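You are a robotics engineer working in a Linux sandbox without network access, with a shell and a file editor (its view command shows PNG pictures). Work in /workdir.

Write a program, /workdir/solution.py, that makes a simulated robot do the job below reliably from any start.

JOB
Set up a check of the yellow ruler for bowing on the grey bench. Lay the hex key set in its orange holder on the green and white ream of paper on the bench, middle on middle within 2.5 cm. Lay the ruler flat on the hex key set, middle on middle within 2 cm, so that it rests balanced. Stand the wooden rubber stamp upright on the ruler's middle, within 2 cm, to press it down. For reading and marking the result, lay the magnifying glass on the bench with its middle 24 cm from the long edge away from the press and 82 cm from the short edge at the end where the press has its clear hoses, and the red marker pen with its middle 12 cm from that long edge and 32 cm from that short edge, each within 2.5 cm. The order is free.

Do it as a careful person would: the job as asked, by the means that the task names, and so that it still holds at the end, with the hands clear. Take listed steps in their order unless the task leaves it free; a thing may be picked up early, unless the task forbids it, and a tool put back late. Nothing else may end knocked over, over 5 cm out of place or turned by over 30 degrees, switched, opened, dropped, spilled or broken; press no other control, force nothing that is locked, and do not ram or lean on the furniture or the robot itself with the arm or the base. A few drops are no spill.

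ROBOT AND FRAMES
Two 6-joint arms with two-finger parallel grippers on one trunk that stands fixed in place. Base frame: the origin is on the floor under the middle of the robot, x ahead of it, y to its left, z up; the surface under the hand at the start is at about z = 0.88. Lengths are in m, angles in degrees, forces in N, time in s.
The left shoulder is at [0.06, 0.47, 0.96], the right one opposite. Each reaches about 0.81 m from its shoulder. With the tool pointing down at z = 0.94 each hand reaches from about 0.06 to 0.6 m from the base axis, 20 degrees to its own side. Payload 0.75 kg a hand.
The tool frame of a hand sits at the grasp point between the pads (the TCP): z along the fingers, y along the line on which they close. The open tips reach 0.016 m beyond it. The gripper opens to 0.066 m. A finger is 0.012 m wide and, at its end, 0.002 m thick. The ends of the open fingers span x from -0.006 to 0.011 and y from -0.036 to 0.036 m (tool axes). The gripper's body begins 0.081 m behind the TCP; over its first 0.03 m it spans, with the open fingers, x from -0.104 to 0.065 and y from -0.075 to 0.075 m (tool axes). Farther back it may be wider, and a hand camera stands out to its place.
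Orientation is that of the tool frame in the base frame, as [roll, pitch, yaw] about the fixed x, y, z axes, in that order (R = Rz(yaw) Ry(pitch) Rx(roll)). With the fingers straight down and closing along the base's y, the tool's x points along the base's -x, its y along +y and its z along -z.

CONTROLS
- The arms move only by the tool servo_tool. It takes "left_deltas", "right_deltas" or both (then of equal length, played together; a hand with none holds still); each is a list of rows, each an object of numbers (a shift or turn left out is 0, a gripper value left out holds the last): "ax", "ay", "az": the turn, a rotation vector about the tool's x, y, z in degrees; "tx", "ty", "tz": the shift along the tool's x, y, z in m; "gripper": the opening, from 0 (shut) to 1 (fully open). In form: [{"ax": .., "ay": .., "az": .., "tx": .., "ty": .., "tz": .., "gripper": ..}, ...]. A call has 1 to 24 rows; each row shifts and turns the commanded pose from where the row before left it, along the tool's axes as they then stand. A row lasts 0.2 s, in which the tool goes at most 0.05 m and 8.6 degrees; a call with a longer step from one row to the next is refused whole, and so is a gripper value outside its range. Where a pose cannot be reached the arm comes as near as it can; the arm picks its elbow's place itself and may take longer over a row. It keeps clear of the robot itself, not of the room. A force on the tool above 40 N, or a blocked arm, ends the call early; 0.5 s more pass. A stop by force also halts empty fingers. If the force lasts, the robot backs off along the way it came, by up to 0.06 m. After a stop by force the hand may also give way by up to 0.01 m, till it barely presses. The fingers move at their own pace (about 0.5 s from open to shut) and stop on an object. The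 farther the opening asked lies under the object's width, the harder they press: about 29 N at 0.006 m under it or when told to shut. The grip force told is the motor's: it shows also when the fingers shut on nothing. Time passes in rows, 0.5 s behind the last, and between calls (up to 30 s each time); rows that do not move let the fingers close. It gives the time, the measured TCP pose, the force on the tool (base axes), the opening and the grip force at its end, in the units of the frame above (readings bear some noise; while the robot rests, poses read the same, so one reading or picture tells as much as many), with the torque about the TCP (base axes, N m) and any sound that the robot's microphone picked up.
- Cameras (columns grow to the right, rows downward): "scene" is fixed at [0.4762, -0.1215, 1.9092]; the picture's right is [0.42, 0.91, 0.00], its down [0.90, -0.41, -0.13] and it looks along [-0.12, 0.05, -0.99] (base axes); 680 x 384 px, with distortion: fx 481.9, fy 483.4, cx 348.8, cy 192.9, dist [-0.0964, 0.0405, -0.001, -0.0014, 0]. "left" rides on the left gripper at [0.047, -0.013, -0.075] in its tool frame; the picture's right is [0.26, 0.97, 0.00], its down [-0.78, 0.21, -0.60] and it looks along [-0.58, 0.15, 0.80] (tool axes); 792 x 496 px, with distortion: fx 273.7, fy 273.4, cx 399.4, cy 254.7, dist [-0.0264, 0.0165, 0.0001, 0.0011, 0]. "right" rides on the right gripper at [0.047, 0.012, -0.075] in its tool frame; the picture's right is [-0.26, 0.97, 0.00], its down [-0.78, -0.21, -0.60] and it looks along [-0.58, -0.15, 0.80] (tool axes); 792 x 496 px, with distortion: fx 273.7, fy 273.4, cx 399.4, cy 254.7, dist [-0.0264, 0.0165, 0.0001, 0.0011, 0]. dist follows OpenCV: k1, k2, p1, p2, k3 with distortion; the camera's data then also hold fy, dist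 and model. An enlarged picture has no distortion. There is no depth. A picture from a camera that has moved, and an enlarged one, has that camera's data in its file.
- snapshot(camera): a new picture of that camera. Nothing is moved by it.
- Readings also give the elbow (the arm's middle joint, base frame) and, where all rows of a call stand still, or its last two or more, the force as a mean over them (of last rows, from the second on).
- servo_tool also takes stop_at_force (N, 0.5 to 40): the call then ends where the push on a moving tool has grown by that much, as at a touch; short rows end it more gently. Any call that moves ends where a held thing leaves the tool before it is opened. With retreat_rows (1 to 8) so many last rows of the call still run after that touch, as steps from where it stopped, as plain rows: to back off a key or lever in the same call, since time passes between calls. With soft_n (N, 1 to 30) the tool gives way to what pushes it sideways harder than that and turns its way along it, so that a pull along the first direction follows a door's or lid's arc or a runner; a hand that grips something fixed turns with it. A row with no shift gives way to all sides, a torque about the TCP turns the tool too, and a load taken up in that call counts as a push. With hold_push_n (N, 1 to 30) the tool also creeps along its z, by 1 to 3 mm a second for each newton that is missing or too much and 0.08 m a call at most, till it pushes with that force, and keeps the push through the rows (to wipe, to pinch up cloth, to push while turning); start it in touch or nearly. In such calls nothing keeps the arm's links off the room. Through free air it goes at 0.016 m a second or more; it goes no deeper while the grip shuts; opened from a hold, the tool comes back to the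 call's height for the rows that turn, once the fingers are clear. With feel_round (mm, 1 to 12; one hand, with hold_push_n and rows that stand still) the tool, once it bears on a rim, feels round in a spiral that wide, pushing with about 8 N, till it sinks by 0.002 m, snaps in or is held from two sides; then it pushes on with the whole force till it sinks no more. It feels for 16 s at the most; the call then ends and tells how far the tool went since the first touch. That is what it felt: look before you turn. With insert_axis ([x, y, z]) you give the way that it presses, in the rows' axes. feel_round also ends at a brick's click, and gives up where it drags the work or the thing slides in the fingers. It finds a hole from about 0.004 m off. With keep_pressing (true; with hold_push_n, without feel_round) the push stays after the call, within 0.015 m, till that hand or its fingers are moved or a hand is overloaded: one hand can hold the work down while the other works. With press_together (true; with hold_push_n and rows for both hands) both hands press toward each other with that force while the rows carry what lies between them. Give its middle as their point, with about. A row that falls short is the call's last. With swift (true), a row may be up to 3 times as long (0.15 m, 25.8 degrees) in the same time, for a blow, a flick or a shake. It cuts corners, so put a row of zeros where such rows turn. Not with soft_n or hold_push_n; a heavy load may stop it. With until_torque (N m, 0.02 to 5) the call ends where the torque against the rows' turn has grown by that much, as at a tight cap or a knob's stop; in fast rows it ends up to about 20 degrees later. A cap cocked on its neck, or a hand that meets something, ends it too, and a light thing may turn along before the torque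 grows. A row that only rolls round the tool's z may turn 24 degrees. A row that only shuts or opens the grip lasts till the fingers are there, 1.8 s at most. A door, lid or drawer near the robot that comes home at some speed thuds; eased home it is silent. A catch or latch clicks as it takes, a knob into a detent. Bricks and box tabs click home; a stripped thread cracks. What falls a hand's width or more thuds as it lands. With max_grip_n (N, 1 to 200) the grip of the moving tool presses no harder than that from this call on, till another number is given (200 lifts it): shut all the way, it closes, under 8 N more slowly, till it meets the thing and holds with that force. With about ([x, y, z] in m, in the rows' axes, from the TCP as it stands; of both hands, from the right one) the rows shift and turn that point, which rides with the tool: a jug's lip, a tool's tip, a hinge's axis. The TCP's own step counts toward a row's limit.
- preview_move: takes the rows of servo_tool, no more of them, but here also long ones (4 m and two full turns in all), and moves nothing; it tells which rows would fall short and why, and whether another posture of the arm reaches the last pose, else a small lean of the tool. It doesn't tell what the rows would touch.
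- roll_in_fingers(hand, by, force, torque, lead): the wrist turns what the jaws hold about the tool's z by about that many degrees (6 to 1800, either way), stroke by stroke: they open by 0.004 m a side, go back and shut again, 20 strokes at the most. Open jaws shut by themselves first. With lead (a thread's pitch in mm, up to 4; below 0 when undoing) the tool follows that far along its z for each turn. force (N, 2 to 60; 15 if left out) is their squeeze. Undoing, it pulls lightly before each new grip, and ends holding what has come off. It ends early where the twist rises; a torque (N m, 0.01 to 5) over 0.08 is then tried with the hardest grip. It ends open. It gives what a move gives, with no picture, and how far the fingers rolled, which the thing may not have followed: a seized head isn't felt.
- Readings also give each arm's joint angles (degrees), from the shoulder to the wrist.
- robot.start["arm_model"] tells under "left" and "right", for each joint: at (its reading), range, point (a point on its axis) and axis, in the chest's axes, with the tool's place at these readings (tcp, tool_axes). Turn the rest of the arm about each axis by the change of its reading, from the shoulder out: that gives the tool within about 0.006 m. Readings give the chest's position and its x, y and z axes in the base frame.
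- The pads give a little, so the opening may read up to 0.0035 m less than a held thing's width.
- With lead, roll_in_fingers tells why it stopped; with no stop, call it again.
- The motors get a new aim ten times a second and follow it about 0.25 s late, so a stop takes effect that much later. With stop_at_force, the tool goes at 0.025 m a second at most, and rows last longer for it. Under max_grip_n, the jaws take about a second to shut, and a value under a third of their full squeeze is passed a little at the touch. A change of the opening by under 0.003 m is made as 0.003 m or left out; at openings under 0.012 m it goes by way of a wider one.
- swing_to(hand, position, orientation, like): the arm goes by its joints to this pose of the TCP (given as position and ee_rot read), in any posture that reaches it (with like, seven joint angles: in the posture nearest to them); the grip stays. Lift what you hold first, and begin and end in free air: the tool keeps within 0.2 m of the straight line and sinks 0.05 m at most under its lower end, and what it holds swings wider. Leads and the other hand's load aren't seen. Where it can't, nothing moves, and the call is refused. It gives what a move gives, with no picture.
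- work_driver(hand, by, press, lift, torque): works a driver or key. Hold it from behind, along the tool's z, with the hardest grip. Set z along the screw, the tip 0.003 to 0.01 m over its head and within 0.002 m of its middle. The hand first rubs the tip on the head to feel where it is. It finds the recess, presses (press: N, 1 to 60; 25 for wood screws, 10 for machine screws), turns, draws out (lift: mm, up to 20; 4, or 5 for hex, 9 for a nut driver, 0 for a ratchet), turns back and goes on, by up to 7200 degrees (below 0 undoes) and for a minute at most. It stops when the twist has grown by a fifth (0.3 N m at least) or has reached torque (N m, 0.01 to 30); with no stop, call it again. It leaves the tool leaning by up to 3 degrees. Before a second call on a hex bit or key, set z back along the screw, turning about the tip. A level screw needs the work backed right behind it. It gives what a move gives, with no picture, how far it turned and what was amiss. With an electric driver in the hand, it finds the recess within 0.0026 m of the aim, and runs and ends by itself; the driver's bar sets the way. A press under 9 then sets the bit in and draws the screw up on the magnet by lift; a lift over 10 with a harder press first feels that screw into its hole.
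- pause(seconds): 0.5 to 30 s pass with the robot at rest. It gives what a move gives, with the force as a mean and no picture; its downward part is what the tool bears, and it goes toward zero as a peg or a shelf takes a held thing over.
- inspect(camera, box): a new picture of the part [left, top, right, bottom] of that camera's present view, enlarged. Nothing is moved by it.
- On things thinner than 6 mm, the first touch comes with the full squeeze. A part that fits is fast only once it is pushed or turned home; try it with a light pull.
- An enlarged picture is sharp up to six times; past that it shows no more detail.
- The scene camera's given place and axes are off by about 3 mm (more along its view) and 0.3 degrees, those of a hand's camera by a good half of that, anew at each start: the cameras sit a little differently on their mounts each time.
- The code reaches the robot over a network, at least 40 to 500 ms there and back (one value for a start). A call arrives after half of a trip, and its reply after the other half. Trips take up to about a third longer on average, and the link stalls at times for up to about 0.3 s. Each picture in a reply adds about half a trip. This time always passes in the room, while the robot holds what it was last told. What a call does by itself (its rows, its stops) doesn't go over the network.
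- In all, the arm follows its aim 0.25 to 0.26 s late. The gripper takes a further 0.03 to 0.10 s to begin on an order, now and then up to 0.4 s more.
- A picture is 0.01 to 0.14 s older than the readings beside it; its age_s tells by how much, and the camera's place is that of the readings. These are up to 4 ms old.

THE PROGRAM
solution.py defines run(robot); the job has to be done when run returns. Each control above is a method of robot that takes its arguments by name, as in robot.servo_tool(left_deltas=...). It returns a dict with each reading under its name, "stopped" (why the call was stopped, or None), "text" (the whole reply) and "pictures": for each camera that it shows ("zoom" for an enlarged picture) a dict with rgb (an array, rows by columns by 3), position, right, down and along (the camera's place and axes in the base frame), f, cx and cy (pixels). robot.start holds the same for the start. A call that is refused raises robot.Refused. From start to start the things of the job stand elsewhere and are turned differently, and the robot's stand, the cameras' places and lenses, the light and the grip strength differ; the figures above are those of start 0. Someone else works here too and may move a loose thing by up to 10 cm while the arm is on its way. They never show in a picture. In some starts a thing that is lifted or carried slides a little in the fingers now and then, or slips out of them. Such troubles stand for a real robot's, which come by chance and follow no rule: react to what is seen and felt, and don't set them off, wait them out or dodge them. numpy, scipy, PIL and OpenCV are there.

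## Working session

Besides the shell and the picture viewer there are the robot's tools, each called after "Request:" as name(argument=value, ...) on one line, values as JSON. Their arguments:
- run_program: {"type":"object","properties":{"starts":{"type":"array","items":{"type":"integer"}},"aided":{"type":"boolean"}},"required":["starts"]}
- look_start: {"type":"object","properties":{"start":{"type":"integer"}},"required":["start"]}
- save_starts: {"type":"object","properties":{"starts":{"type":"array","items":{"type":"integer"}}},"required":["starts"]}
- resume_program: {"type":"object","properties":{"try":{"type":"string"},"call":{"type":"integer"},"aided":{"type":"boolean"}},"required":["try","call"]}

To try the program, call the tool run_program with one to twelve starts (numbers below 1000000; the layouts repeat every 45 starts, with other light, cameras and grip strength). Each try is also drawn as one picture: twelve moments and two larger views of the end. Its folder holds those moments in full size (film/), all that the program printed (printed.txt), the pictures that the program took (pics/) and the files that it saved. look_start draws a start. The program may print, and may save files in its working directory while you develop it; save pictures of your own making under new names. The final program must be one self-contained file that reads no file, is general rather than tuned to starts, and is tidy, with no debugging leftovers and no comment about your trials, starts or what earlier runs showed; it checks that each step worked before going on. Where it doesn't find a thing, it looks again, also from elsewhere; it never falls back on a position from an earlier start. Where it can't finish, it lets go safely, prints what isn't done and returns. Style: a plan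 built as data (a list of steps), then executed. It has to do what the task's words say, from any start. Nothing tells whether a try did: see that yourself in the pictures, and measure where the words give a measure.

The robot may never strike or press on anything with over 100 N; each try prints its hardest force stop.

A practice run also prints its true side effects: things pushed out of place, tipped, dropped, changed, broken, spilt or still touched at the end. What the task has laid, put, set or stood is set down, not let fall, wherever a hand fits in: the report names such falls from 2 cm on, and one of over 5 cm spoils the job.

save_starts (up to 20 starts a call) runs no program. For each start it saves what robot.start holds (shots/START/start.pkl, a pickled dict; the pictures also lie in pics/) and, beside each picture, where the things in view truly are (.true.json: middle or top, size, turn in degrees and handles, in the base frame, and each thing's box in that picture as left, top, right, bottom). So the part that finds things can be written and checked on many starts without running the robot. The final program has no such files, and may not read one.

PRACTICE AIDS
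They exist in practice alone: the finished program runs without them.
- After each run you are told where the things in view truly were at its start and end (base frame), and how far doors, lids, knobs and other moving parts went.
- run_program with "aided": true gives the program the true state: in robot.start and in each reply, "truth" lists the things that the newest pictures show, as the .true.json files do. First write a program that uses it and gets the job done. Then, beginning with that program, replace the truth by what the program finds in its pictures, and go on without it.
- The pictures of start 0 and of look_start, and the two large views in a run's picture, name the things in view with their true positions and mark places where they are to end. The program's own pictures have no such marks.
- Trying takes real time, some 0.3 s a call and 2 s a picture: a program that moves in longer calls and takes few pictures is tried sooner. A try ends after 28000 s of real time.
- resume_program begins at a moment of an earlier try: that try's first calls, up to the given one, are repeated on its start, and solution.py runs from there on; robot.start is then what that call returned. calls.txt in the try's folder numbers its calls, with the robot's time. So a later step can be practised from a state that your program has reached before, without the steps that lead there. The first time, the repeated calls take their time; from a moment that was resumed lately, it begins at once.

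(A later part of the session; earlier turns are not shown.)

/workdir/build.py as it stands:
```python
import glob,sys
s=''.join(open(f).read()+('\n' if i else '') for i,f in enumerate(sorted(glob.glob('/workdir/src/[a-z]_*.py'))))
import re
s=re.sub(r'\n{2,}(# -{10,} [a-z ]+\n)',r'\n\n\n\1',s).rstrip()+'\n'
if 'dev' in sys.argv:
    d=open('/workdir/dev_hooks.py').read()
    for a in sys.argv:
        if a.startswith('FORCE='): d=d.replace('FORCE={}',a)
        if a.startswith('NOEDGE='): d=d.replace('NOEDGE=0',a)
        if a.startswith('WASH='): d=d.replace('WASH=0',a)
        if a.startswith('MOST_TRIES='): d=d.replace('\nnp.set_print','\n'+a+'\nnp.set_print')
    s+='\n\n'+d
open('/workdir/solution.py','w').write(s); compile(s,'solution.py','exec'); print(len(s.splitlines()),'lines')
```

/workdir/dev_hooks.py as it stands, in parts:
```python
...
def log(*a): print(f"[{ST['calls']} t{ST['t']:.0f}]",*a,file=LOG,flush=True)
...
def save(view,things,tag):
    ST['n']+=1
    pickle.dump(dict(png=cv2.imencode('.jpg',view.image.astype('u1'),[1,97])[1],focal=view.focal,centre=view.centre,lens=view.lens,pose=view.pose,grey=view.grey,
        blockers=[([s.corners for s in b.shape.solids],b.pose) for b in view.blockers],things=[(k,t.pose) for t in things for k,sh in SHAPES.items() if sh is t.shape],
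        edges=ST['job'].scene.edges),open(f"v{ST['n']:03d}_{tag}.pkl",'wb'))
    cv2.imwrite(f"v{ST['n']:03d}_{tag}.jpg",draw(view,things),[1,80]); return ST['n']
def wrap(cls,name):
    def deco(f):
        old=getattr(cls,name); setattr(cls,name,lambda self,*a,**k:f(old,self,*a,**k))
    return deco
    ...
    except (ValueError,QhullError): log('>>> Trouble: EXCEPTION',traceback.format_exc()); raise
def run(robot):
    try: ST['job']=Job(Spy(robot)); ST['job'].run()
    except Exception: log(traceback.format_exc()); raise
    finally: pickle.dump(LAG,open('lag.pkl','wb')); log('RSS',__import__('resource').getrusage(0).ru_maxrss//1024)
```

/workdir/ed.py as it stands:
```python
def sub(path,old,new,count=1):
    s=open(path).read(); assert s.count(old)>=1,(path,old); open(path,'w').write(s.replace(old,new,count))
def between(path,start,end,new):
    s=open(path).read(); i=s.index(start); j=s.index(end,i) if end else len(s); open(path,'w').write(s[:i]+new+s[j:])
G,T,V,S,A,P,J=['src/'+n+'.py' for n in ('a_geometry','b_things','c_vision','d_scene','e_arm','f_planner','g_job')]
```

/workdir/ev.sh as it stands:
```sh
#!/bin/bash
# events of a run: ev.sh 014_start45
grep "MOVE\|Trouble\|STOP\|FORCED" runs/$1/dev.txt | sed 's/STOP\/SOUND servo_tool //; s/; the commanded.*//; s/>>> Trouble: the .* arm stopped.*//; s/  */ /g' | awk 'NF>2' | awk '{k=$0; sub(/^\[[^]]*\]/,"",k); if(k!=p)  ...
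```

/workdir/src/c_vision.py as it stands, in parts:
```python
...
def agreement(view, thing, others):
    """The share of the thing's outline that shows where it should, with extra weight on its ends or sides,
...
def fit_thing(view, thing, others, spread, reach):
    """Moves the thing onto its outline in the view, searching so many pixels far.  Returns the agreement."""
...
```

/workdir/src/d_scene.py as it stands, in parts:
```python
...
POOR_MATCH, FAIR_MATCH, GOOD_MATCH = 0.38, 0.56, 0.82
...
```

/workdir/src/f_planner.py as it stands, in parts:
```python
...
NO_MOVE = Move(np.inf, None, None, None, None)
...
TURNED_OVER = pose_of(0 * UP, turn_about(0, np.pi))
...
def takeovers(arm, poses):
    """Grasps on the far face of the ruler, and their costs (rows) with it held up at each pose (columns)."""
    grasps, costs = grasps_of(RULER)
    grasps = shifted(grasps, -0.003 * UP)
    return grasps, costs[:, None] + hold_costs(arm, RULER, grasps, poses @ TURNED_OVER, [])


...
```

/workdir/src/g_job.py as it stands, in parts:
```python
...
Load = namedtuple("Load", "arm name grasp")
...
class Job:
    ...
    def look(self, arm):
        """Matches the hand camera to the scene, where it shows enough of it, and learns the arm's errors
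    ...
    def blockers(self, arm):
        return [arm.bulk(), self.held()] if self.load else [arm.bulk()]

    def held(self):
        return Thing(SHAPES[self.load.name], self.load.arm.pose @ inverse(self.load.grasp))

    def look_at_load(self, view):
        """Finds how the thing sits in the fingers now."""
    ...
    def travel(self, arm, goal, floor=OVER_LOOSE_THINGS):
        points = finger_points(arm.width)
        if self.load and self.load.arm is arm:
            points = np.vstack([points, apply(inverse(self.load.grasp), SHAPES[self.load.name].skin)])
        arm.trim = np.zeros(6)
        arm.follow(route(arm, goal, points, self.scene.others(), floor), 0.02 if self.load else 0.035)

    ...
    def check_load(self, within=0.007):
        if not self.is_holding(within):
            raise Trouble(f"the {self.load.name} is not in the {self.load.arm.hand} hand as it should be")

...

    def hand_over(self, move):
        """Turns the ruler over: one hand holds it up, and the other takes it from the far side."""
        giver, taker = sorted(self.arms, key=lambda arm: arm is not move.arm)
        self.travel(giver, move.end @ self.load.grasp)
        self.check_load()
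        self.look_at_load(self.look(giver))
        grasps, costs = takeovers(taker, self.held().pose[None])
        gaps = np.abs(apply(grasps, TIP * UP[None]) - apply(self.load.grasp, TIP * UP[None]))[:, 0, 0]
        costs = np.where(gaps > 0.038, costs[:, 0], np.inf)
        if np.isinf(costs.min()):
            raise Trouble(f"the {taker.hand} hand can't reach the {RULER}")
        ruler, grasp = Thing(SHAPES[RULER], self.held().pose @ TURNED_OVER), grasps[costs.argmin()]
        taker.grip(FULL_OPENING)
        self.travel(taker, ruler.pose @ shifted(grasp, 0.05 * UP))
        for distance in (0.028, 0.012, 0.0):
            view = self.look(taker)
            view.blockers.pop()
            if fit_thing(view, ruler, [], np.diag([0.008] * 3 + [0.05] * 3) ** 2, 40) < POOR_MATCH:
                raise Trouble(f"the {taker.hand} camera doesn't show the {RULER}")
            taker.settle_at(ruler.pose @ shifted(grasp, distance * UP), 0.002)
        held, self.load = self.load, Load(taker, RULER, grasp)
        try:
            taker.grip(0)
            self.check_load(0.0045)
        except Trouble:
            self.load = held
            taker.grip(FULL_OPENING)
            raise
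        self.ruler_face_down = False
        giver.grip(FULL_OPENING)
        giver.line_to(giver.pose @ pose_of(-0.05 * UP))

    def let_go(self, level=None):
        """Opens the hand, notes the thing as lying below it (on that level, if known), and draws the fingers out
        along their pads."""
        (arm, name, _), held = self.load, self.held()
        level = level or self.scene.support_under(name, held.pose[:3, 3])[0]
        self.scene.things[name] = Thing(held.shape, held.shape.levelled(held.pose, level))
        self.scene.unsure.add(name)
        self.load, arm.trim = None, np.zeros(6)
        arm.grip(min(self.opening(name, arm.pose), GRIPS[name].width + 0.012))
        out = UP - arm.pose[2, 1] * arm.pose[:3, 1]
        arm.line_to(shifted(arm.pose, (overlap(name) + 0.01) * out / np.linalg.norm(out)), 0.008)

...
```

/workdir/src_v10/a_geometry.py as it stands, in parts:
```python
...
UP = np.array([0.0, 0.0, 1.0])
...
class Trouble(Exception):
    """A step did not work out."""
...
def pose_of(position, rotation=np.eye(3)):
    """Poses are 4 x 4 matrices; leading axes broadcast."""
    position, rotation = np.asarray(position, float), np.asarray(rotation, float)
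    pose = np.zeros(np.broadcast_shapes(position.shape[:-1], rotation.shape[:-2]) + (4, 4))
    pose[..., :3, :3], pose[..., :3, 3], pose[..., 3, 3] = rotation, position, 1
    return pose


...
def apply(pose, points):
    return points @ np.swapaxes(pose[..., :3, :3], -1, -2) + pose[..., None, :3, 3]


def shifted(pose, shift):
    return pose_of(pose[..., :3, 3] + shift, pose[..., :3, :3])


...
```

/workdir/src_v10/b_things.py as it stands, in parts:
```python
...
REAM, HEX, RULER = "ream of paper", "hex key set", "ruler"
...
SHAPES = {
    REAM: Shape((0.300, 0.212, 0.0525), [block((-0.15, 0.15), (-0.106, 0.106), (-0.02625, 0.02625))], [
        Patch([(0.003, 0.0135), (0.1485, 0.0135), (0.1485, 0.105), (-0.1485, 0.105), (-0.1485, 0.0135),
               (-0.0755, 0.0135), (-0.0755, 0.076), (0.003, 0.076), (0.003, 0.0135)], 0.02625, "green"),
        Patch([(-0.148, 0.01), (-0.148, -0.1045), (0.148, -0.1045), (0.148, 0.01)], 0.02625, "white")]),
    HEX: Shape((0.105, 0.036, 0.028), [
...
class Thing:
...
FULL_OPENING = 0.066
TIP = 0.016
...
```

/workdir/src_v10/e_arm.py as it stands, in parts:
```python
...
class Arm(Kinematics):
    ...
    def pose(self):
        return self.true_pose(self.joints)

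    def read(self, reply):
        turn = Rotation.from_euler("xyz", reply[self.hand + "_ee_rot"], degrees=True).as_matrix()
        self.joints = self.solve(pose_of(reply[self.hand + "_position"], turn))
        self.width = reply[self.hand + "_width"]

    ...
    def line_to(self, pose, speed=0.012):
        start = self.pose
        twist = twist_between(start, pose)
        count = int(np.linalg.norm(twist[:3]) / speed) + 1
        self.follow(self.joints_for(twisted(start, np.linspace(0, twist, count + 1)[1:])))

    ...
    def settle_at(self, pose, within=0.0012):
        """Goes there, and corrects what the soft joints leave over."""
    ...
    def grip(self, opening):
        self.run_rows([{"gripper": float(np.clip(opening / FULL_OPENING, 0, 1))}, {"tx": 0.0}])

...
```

View /workdir/runs/048_start304/film.png

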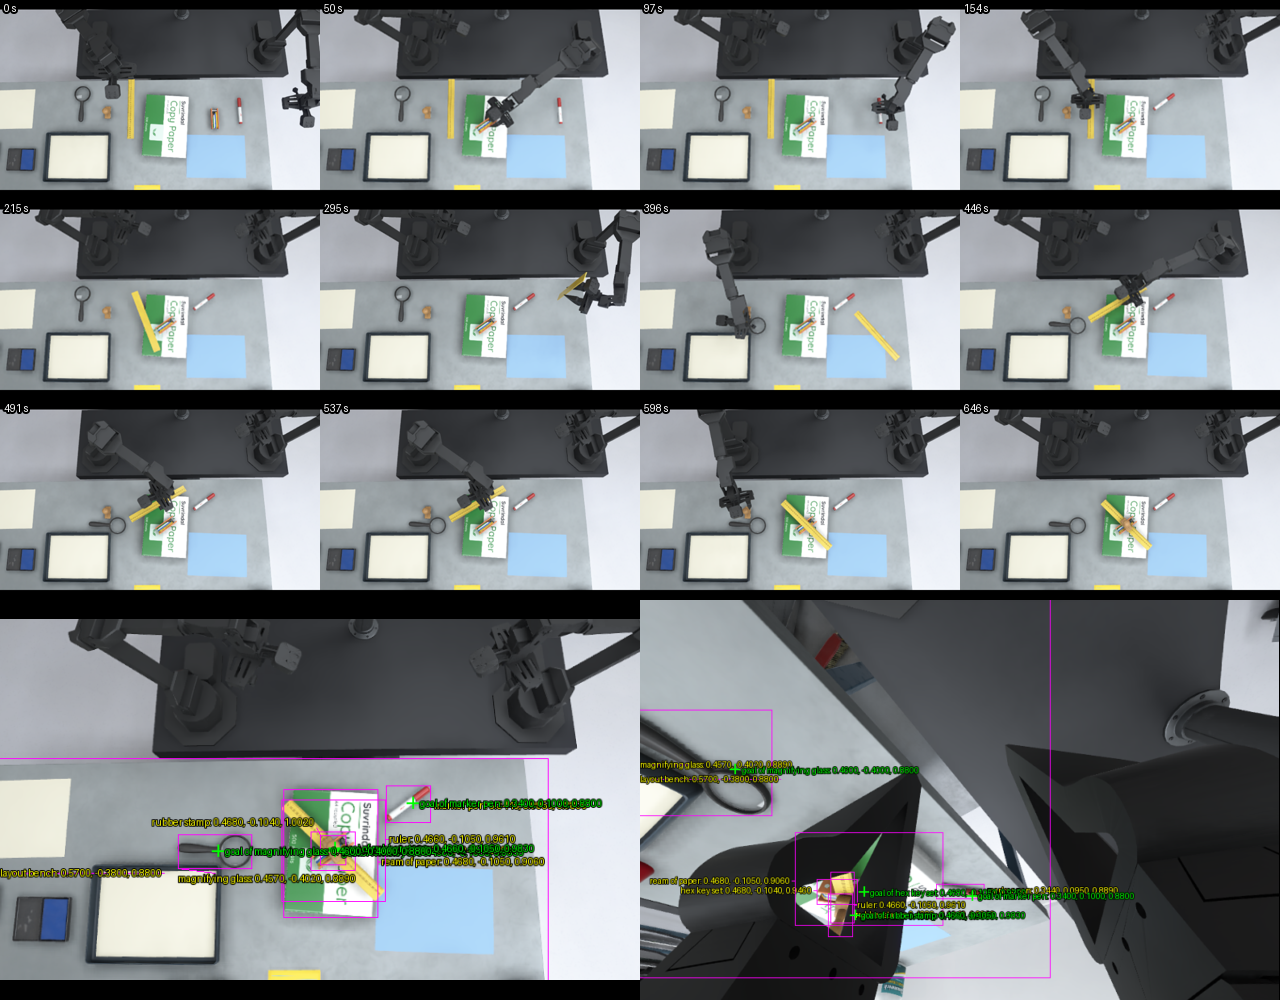

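```bash
cd /workdir && python3 - <<'EOF'
exec(open('ed.py').read())
between(J,'    def hand_over(self, move):','    def let_go(self, level=None):','''    def hand_over(self, move):
        """Turns the ruler over: one hand holds it up, and the other takes it from the far side."""
        giver, taker = sorted(self.arms, key=lambda arm: arm is not move.arm)
        self.travel(giver, move.end @ self.load.grasp)
        self.check_load()
        self.look_at_load(self.look(giver))
        grasps, costs = takeovers(taker, self.held().pose[None])
        gaps = np.abs(apply(grasps, TIP * UP[None]) - apply(self.load.grasp, TIP * UP[None]))[:, 0, 0]
        costs = np.where(gaps > 0.038, costs[:, 0], np.inf)
        if np.isinf(costs.min()):
            raise Trouble(f"the {taker.hand} hand can't reach the {RULER}")
        self.take_over(taker, grasps[costs.argmin()])
        self.ruler_face_down = False
        giver.grip(FULL_OPENING)
        giver.line_to(giver.pose @ pose_of(-0.05 * UP))

    def take_over(self, arm, grasp):
        """Closes on the ruler that the other hand holds up, provided that its scale is on this side."""
        ruler = Thing(SHAPES[RULER], self.held().pose @ TURNED_OVER)
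        arm.grip(FULL_OPENING)
        self.travel(arm, ruler.pose @ shifted(grasp, 0.05 * UP))
        for distance in (0.028, 0.012, 0.0):
            view = self.look(arm)
            view.blockers.pop()
            if fit_thing(view, ruler, [], np.diag([0.008] * 3 + [0.05] * 3) ** 2, 40) < POOR_MATCH:
                raise Trouble(f"the {arm.hand} camera doesn't show the {RULER}")
            if distance == 0 and shows_its_back(view, ruler, []):
                self.ruler_face_down = False
                raise Trouble(f"the {RULER} was face up after all")
            arm.settle_at(ruler.pose @ shifted(grasp, distance * UP), 0.002)
        given, self.load = self.load, Load(arm, RULER, grasp)
        try:
            arm.grip(0)
            self.check_load(0.0045)
        except Trouble:
            self.load = given
            arm.grip(FULL_OPENING)
            raise

''')
s=open('dev_hooks.py').read()
if 'FLIP=0' not in s:
    s=s.replace('WASH=0\n','WASH=0\nFLIP=0\n',1).replace('def run(robot):','''_sb=shows_its_back
def shows_its_back(view,ruler,others):
    r=_sb(view,ruler,others); n=save(view,[ruler],'face'); log(f'    face v{n} back',r,'share',agreement(view,ruler,others))
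    return (not r) if FLIP and not ST.get('flips') else r
@wrap(Job,'hand_over')
def _(old,s,move):
    old(s,move); ST['flips']=ST.get('flips',0)+1; log('>>> Trouble: none, handed over')
@wrap(Job,'direct_move')
def _(old,s,step,obstacles):
    return NO_MOVE if FLIP and ST.get('flips')==1 and s.load and not s.ruler_face_down else old(s,step,obstacles)
def run(robot):''')
    open('dev_hooks.py','w').write(s)
    b=open('build.py').read().replace("        if a.startswith('WASH=')","        if a.startswith('FLIP='): d=d.replace('FLIP=0',a)\n        if a.startswith('WASH=')"); open('build.py','w').write(b)
EOF
python3 build.py dev FLIP=1
```

```text
2104 lines
```

Request:
run_program(starts=[318,319,320,321,322,323,324,325])

```text
start 318: the program ran to its end; ended at 772 s after 566 calls; force stops 0; side effects: none; picture: runs/049_start318/film.png
truly, at the start (base frame, m): hex key set middle [0.492, 0.14, 0.894], turned 180.0 degrees; ream of paper middle [0.52, -0.06, 0.906], turned 180.0 degrees; ruler middle [0.39, -0.206, 0.881], turned 180.0 degrees; rubber stamp middle [0.381, -0.28, 0.919], turned 180.0 degrees; magnifying glass middle [0.436, -0.487, 0.889], turned 180.0 degrees; layout bench top [0.62, -0.38, 0.88], turned 180.0 degrees; marker pen middle [0.391, 0.341, 0.889], turned 180.0 degrees
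truly, at the end (base frame, m): hex key set middle [0.522, -0.059, 0.946], turned 132.0 degrees; ream of paper middle [0.52, -0.06, 0.906], turned 180.0 degrees; ruler middle [0.521, -0.061, 0.962], turned -100.0 degrees; rubber stamp middle [0.523, -0.061, 1.002], turned -131.0 degrees; magnifying glass middle [0.505, -0.4, 0.889], turned -110.0 degrees; layout bench top [0.62, -0.38, 0.88], turned 180.0 degrees; marker pen middle [0.394, 0.1, 0.889], turned 170.0 degrees
truly, parts that move: air blast knob turns from -120 (shut) to 120 (open) degrees: 0 at the start, 0 to 0 on the way, 0 at the end
Trouble: the ruler lies the other way up.
Trouble: the right arm stopped in row 10 (right hand): the held thing left the tool; the c
Trouble: the left arm stopped in row 6 (left hand): the held thing left the tool; the comm
Trouble: the right arm stopped in row 24 (right hand): the held thing left the tool; the c
All is done.

start 319: the program ran to its end; ended at 922 s after 664 calls; force stops 2, the hardest at 40 N; side effects: none; picture: runs/049_start319/film.png
truly, at the start (base frame, m): hex key set middle [0.311, 0.083, 0.894], turned 180.0 degrees; ream of paper middle [0.47, -0.06, 0.906], turned 180.0 degrees; ruler middle [0.328, -0.204, 0.881], turned 180.0 degrees; rubber stamp middle [0.394, -0.253, 0.919], turned 180.0 degrees; magnifying glass middle [0.32, -0.472, 0.889], turned 180.0 degrees; layout bench top [0.57, -0.38, 0.88], turned 180.0 degrees; marker pen middle [0.397, 0.269, 0.889], turned 180.0 degrees; blank blue card middle [0.62, 0.145, 0.88], its own corners [[0.52, 0.297, 0.88], [0.51, 0.0, 0.88], [0.72, -0.007, 0.88], [0.73, 0.289, 0.88]], 100% lying open
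truly, at the end (base frame, m): hex key set middle [0.472, -0.061, 0.946], turned 131.0 degrees; ream of paper middle [0.47, -0.06, 0.906], turned 180.0 degrees; ruler middle [0.472, -0.063, 0.962], turned -89.0 degrees; rubber stamp middle [0.472, -0.063, 1.002], turned -130.0 degrees; magnifying glass middle [0.453, -0.4, 0.889], turned 90.0 degrees; layout bench top [0.57, -0.38, 0.88], turned 180.0 degrees; marker pen middle [0.345, 0.098, 0.889], turned -179.0 degrees
truly, parts that move: air blast knob turns from -120 (shut) to 120 (open) degrees: 0 at the start, 0 to 0 on the way, 0 at the end
Trouble: the left arm stopped in row 10 (left hand): the held thing left the tool; the com
Trouble: the ruler lies the other way up.
Trouble: the left arm stopped in row 2 (left hand): the force on the tool passed its limit
Trouble: the right arm stopped in row 6 (right hand): the held thing left the tool; the co
All is done.

start 320: the program ran to its end; ended at 633 s after 585 calls; force stops 0; side effects: none; picture: runs/049_start320/film.png
truly, at the start (base frame, m): hex key set middle [0.303, 0.177, 0.894], turned 180.0 degrees; ream of paper middle [0.505, -0.049, 0.906], turned -180.0 degrees; ruler middle [0.318, -0.2, 0.881], turned 180.0 degrees; rubber stamp middle [0.478, -0.246, 0.919], turned 180.0 degrees; magnifying glass middle [0.377, -0.42, 0.889], turned 180.0 degrees; layout bench top [0.57, -0.38, 0.88], turned 180.0 degrees; marker pen middle [0.34, 0.323, 0.889], turned 180.0 degrees; blank blue card middle [0.62, 0.145, 0.88], its own corners [[0.52, 0.297, 0.88], [0.51, 0.0, 0.88], [0.72, -0.007, 0.88], [0.73, 0.289, 0.88]], 100% lying open; finished work tray middle [0.615, -0.545, 0.895], turned -90.0 degrees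; gold flower proof card middle [0.615, -0.545, 0.884], its own corners [[0.51, -0.397, 0.884], [0.51, -0.694, 0.884], [0.72, -0.694, 0.884], [0.72, -0.397, 0.884]], 100% lying open
truly, at the end (base frame, m): hex key set middle [0.505, -0.048, 0.946], turned -51.0 degrees; ream of paper middle [0.505, -0.049, 0.906], turned -180.0 degrees; ruler middle [0.505, -0.047, 0.962], turned 179.0 degrees; rubber stamp middle [0.506, -0.048, 1.002], turned -170.0 degrees; magnifying glass middle [0.453, -0.399, 0.889], turned -110.0 degrees; layout bench top [0.57, -0.38, 0.88], turned 180.0 degrees; marker pen middle [0.339, 0.101, 0.889], turned 80.0 degrees
truly, parts that move: air blast knob turns from -120 (shut) to 120 (open) degrees: 0 at the start, 0 to 0 on the way, 0 at the end
Trouble: the hex key set is not where it was.
Trouble: the ruler lies the other way up.
All is done.

start 321: the program ran to its end; ended at 551 s after 444 calls; force stops 0; side effects: none; picture: runs/049_start321/film.png
truly, at the start (base frame, m): hex key set middle [0.455, 0.26, 0.894], turned -180.0 degrees; ream of paper middle [0.47, 0.04, 0.906], turned 180.0 degrees; ruler middle [0.337, -0.15, 0.881], turned -180.0 degrees; rubber stamp middle [0.537, -0.17, 0.919], turned -180.0 degrees; magnifying glass middle [0.388, -0.296, 0.889], turned -180.0 degrees; layout bench top [0.57, -0.28, 0.88], turned -180.0 degrees; marker pen middle [0.338, 0.316, 0.889], turned -180.0 degrees; blank blue card middle [0.62, 0.245, 0.88], its own corners [[0.52, 0.397, 0.88], [0.51, 0.1, 0.88], [0.72, 0.093, 0.88], [0.73, 0.39, 0.88]], 100% lying open
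truly, at the end (base frame, m): hex key set middle [0.471, 0.039, 0.946], turned 130.0 degrees; ream of paper middle [0.47, 0.04, 0.906], turned 180.0 degrees; ruler middle [0.468, 0.041, 0.962], turned 10.0 degrees; rubber stamp middle [0.47, 0.043, 1.002], turned -150.0 degrees; magnifying glass middle [0.454, -0.3, 0.889], turned 90.0 degrees; layout bench top [0.57, -0.28, 0.88], turned -180.0 degrees; marker pen middle [0.336, 0.197, 0.889], turned -180.0 degrees
truly, parts that move: spray bottle trigger turns from 0 (shut) to 20 (open) degrees: -0 at the start, -0 to -0 on the way, -0 at the end; air blast knob turns from -120 (shut) to 120 (open) degrees: 0 at the start, 0 to 0 on the way, 0 at the end
Trouble: the ruler lies the other way up.
Trouble: the magnifying glass is not where it was.
All is done.

start 322: the program ran to its end; ended at 823 s after 517 calls; force stops 0; side effects: none; picture: runs/049_start322/film.png
truly, at the start (base frame, m): hex key set middle [0.444, 0.134, 0.894], turned 180.0 degrees; ream of paper middle [0.455, -0.03, 0.906], turned 178.0 degrees; ruler middle [0.329, -0.175, 0.881], turned 180.0 degrees; rubber stamp middle [0.468, -0.241, 0.919], turned 180.0 degrees; magnifying glass middle [0.367, -0.484, 0.889], turned 180.0 degrees; layout bench top [0.57, -0.33, 0.88], turned 180.0 degrees; marker pen middle [0.42, 0.29, 0.889], turned 180.0 degrees
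truly, at the end (base frame, m): hex key set middle [0.456, -0.032, 0.946], turned 128.0 degrees; ream of paper middle [0.455, -0.03, 0.906], turned 178.0 degrees; ruler middle [0.456, -0.033, 0.962], turned -1.0 degrees; rubber stamp middle [0.456, -0.031, 1.002], turned -172.0 degrees; magnifying glass middle [0.455, -0.35, 0.889], turned -111.0 degrees; layout bench top [0.57, -0.33, 0.88], turned 180.0 degrees; marker pen middle [0.342, 0.148, 0.889], turned 138.0 degrees
truly, parts that move: air blast knob turns from -120 (shut) to 120 (open) degrees: 0 at the start, 0 to 0 on the way, 0 at the end
Trouble: the ruler is not where it was.
Trouble: the ruler lies the other way up.
All is done.

start 323: the program ran to its end; ended at 732 s after 526 calls; force stops 0; side effects: none; picture: runs/049_start323/film.png
truly, at the start (base frame, m): hex key set middle [0.419, 0.21, 0.894], turned -180.0 degrees; ream of paper middle [0.52, 0.04, 0.906], turned 180.0 degrees; ruler middle [0.387, -0.153, 0.881], turned -180.0 degrees; rubber stamp middle [0.488, -0.241, 0.919], turned -180.0 degrees; magnifying glass middle [0.337, -0.441, 0.889], turned 180.0 degrees; layout bench top [0.62, -0.28, 0.88], turned -180.0 degrees; marker pen middle [0.404, 0.425, 0.889], turned -180.0 degrees; blank blue card middle [0.67, 0.245, 0.88], its own corners [[0.57, 0.397, 0.88], [0.56, 0.1, 0.88], [0.77, 0.093, 0.88], [0.78, 0.39, 0.88]], 100% lying open
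truly, at the end (base frame, m): hex key set middle [0.52, 0.04, 0.946], turned 140.0 degrees; ream of paper middle [0.52, 0.04, 0.906], turned 180.0 degrees; ruler middle [0.518, 0.04, 0.962], turned 50.0 degrees; rubber stamp middle [0.522, 0.042, 1.002], turned -111.0 degrees; magnifying glass middle [0.507, -0.293, 0.889], turned -110.0 degrees; layout bench top [0.62, -0.28, 0.88], turned -180.0 degrees; marker pen middle [0.392, 0.203, 0.889], turned 150.0 degrees
truly, parts that move: air blast knob turns from -120 (shut) to 120 (open) degrees: 0 at the start, 0 to 0 on the way, 0 at the end; spray bottle trigger turns from 0 (shut) to 20 (open) degrees: -0 at the start, -0 to -0 on the way, -0 at the end
Trouble: the ruler lies the other way up.
All is done.

start 324: the program ran to its end; ended at 948 s after 526 calls; force stops 0; side effects: ruler on the floor; ruler was dropped, not set down; picture: runs/049_start324/film.png
truly, at the start (base frame, m): hex key set middle [0.48, 0.141, 0.894], turned 180.0 degrees; ream of paper middle [0.52, -0.01, 0.906], turned 180.0 degrees; ruler middle [0.461, -0.218, 0.881], turned 180.0 degrees; rubber stamp middle [0.351, -0.376, 0.919], turned 180.0 degrees; magnifying glass middle [0.427, -0.458, 0.889], turned 180.0 degrees; layout bench top [0.62, -0.33, 0.88], turned 180.0 degrees; marker pen middle [0.442, 0.204, 0.889], turned 180.0 degrees; finished work tray middle [0.665, -0.495, 0.895], turned -90.0 degrees; gold flower proof card middle [0.665, -0.495, 0.884], its own corners [[0.56, -0.347, 0.884], [0.56, -0.644, 0.884], [0.77, -0.644, 0.884], [0.77, -0.347, 0.884]], 100% lying open; blank blue card middle [0.67, 0.195, 0.88], its own corners [[0.57, 0.347, 0.88], [0.56, 0.05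, 0.88], [0.77, 0.043, 0.88], [0.78, 0.339, 0.88]], 100% lying open
truly, at the end (base frame, m): hex key set middle [0.518, -0.013, 0.946], turned 150.0 degrees; ream of paper middle [0.52, -0.01, 0.906], turned 180.0 degrees; ruler middle [0.204, -0.198, 0.001], turned -132.0 degrees; rubber stamp middle [0.351, -0.376, 0.919], turned 180.0 degrees; magnifying glass middle [0.508, -0.353, 0.889], turned -110.0 degrees; layout bench top [0.62, -0.33, 0.88], turned 180.0 degrees; marker pen middle [0.384, 0.15, 0.89], turned -140.0 degrees
truly, parts that move: air blast knob turns from -120 (shut) to 120 (open) degrees: 0 at the start, 0 to 0 on the way, 0 at the end; spray bottle trigger turns from 0 (shut) to 20 (open) degrees: -0 at the start, -0 to -0 on the way, -0 at the end
Trouble: the marker pen is not where it was.
Trouble: the ruler lies the other way up.
Trouble: the left hand can't reach the ruler.
Trouble: the right arm stopped in row 17 (right hand): the held thing left the tool; the c
Trouble: the left arm stopped in row 11 (left hand): the held thing left the tool; the com
Not to be seen: ruler.
Trouble: no way was found to go on.
Not done: ruler, rubber stamp.

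start 325: the program ran to its end; ended at 666 s after 528 calls; force stops 0; side effects: none; picture: runs/049_start325/film.png
truly, at the start (base frame, m): hex key set middle [0.398, 0.314, 0.894], turned 180.0 degrees; ream of paper middle [0.422, 0.11, 0.906], turned -176.0 degrees; ruler middle [0.401, -0.05, 0.881], turned 180.0 degrees; rubber stamp middle [0.434, -0.279, 0.919], turned 180.0 degrees; magnifying glass middle [0.423, -0.411, 0.889], turned 180.0 degrees; layout bench top [0.62, -0.18, 0.88], turned 180.0 degrees; marker pen middle [0.379, 0.494, 0.889], turned 180.0 degrees; blank blue card middle [0.67, 0.345, 0.88], its own corners [[0.57, 0.497, 0.88], [0.56, 0.2, 0.88], [0.77, 0.193, 0.88], [0.78, 0.489, 0.88]], 100% lying open
truly, at the end (base frame, m): hex key set middle [0.422, 0.109, 0.946], turned 164.0 degrees; ream of paper middle [0.422, 0.11, 0.906], turned -176.0 degrees; ruler middle [0.42, 0.11, 0.962], turned 55.0 degrees; rubber stamp middle [0.421, 0.111, 1.002], turned 84.0 degrees; magnifying glass middle [0.504, -0.2, 0.889], turned 84.0 degrees; layout bench top [0.62, -0.18, 0.88], turned 180.0 degrees; marker pen middle [0.393, 0.301, 0.889], turned 155.0 degrees
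truly, parts that move: air blast knob turns from -120 (shut) to 120 (open) degrees: 0 at the start, 0 to 0 on the way, 0 at the end; main switch turns from 0 (shut) to 90 (open) degrees: 90 at the start, 90 to 90 on the way, 90 at the end; start button slides from 0 (shut) to 4 (open) mm: -0 at the start, -0 to -0 on the way, -0 at the end
Trouble: the ruler lies the other way up.
All is done.
```

```bash
cd /workdir && ./ev.sh 049_start324 | head -120; ls runs/049_start324 | head -80
```

```text
[10 t5] MOVE marker pen left cost 1.8 lean 0 up 1 roll 0 s 2 to [385.5 148.7 889.2] yaw 40
[19 t33] >>> Trouble: the marker pen is not where it was.
[30 t44] MOVE marker pen left cost 1.6 lean 0 up 1 roll 0 s 2 to [385.5 148.7 889.2] yaw 40
[89 t133] MOVE magnifying glass right cost 1.9 lean 0 up 1 roll 0 s 10 to [ 501.2 -356.1 889. ] yaw 70
[147 t222] MOVE hex key set left cost 7.2 lean 30 up 1 roll -11 s -16 to [519.6 -14.9 946.5] yaw -30
[203 t316] MOVE ruler right cost 0.8 lean 38 up 1 roll 0 s -3 to [517.6 -16.3 962. ] yaw 40
[216 t342] >>> Trouble: the ruler lies the other way up.
[226 t352] MOVE ruler right cost 2.2 lean -30 up -0 roll 0 s -10 to [ 300. 0. 1150.] yaw -52
[253 t399] >>> Trouble: the left hand can't reach the ruler.
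[261 t407] MOVE ruler right cost 1.4 lean -30 up -0 roll 0 s -11 to [ 300. 0. 1150.] yaw -52
[264 t417] >>> Trouble: the left hand can't reach the ruler.
[265 t422] stopped in row 17 (right hand): the held thing left the tool
[276 t432] MOVE ruler right cost 1.8 lean -30 up -0 roll 0 s 5 to [ 300. 0. 1150.] yaw -52
[314 t506] >>> Trouble: none, handed over
[323 t518] MOVE ruler left cost 8.6 lean -38 up 1 roll 0 s -39 to [480. 250. 881.5] yaw -60
[359 t570] MOVE ruler left cost 2.9 lean 38 up 1 roll 0 s -18 to [517.8 -16.4 962. ] yaw -70
[372 t596] >>> Trouble: the ruler lies the other way up.
[382 t606] MOVE ruler left cost 2.2 lean -30 up -0 roll 0 s -10 to [ 300. 0. 1150.] yaw 128
[408 t657] stopped in row 11 (left hand): the held thing left the tool
[409 t659] None t: 658.7 / left_position: [0.3009, 0.0127, 1.1339] / left_ee_rot: [177.7, 56.3, 62.3] / left_force: [-7.2, 7.7, -5
[442 t739] >>> Trouble: no way was found to go on.
b001.pkl
b007.pkl
b018.pkl
b030.pkl
b041.pkl
b048.pkl
b057.pkl
b060.pkl
b073.pkl
b079.pkl
b086.pkl
b099.pkl
b106.pkl
b113.pkl
b120.pkl
calls.txt
dev.txt
film
film.png
lag.pkl
pics
printed.txt
solution.py
v001_scene.jpg
v001_scene.pkl
v002_hand.jpg
v002_hand.pkl
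v003_check.jpg
v003_check.pkl
v004_hand.jpg
v004_hand.pkl
v005_check.jpg
v005_check.pkl
v006_hand.jpg
v006_hand.pkl
v007_scene.jpg
v007_scene.pkl
v008_check.jpg
v008_check.pkl
v009_hand.jpg
v009_hand.pkl
v010_check.jpg
v010_check.pkl
v011_hand.jpg
v011_hand.pkl
v012_hand.jpg
v012_hand.pkl
v013_check.jpg
v013_check.pkl
v014_hand.jpg
v014_hand.pkl
v015_load.jpg
v015_load.pkl
v016_hand.jpg
v016_hand.pkl
v017_load.jpg
v017_load.pkl
v018_scene.jpg
v018_scene.pkl
v019_hand.jpg
v019_hand.pkl
v020_check.jpg
v020_check.pkl
v021_hand.jpg
v021_hand.pkl
v022_check.jpg
v022_check.pkl
v023_hand.jpg
v023_hand.pkl
v024_hand.jpg
v024_hand.pkl
v025_check.jpg
v025_check.pkl
v026_hand.jpg
v026_hand.pkl
v027_load.jpg
v027_load.pkl
v028_hand.jpg
v028_hand.pkl
v029_load.jpg
```

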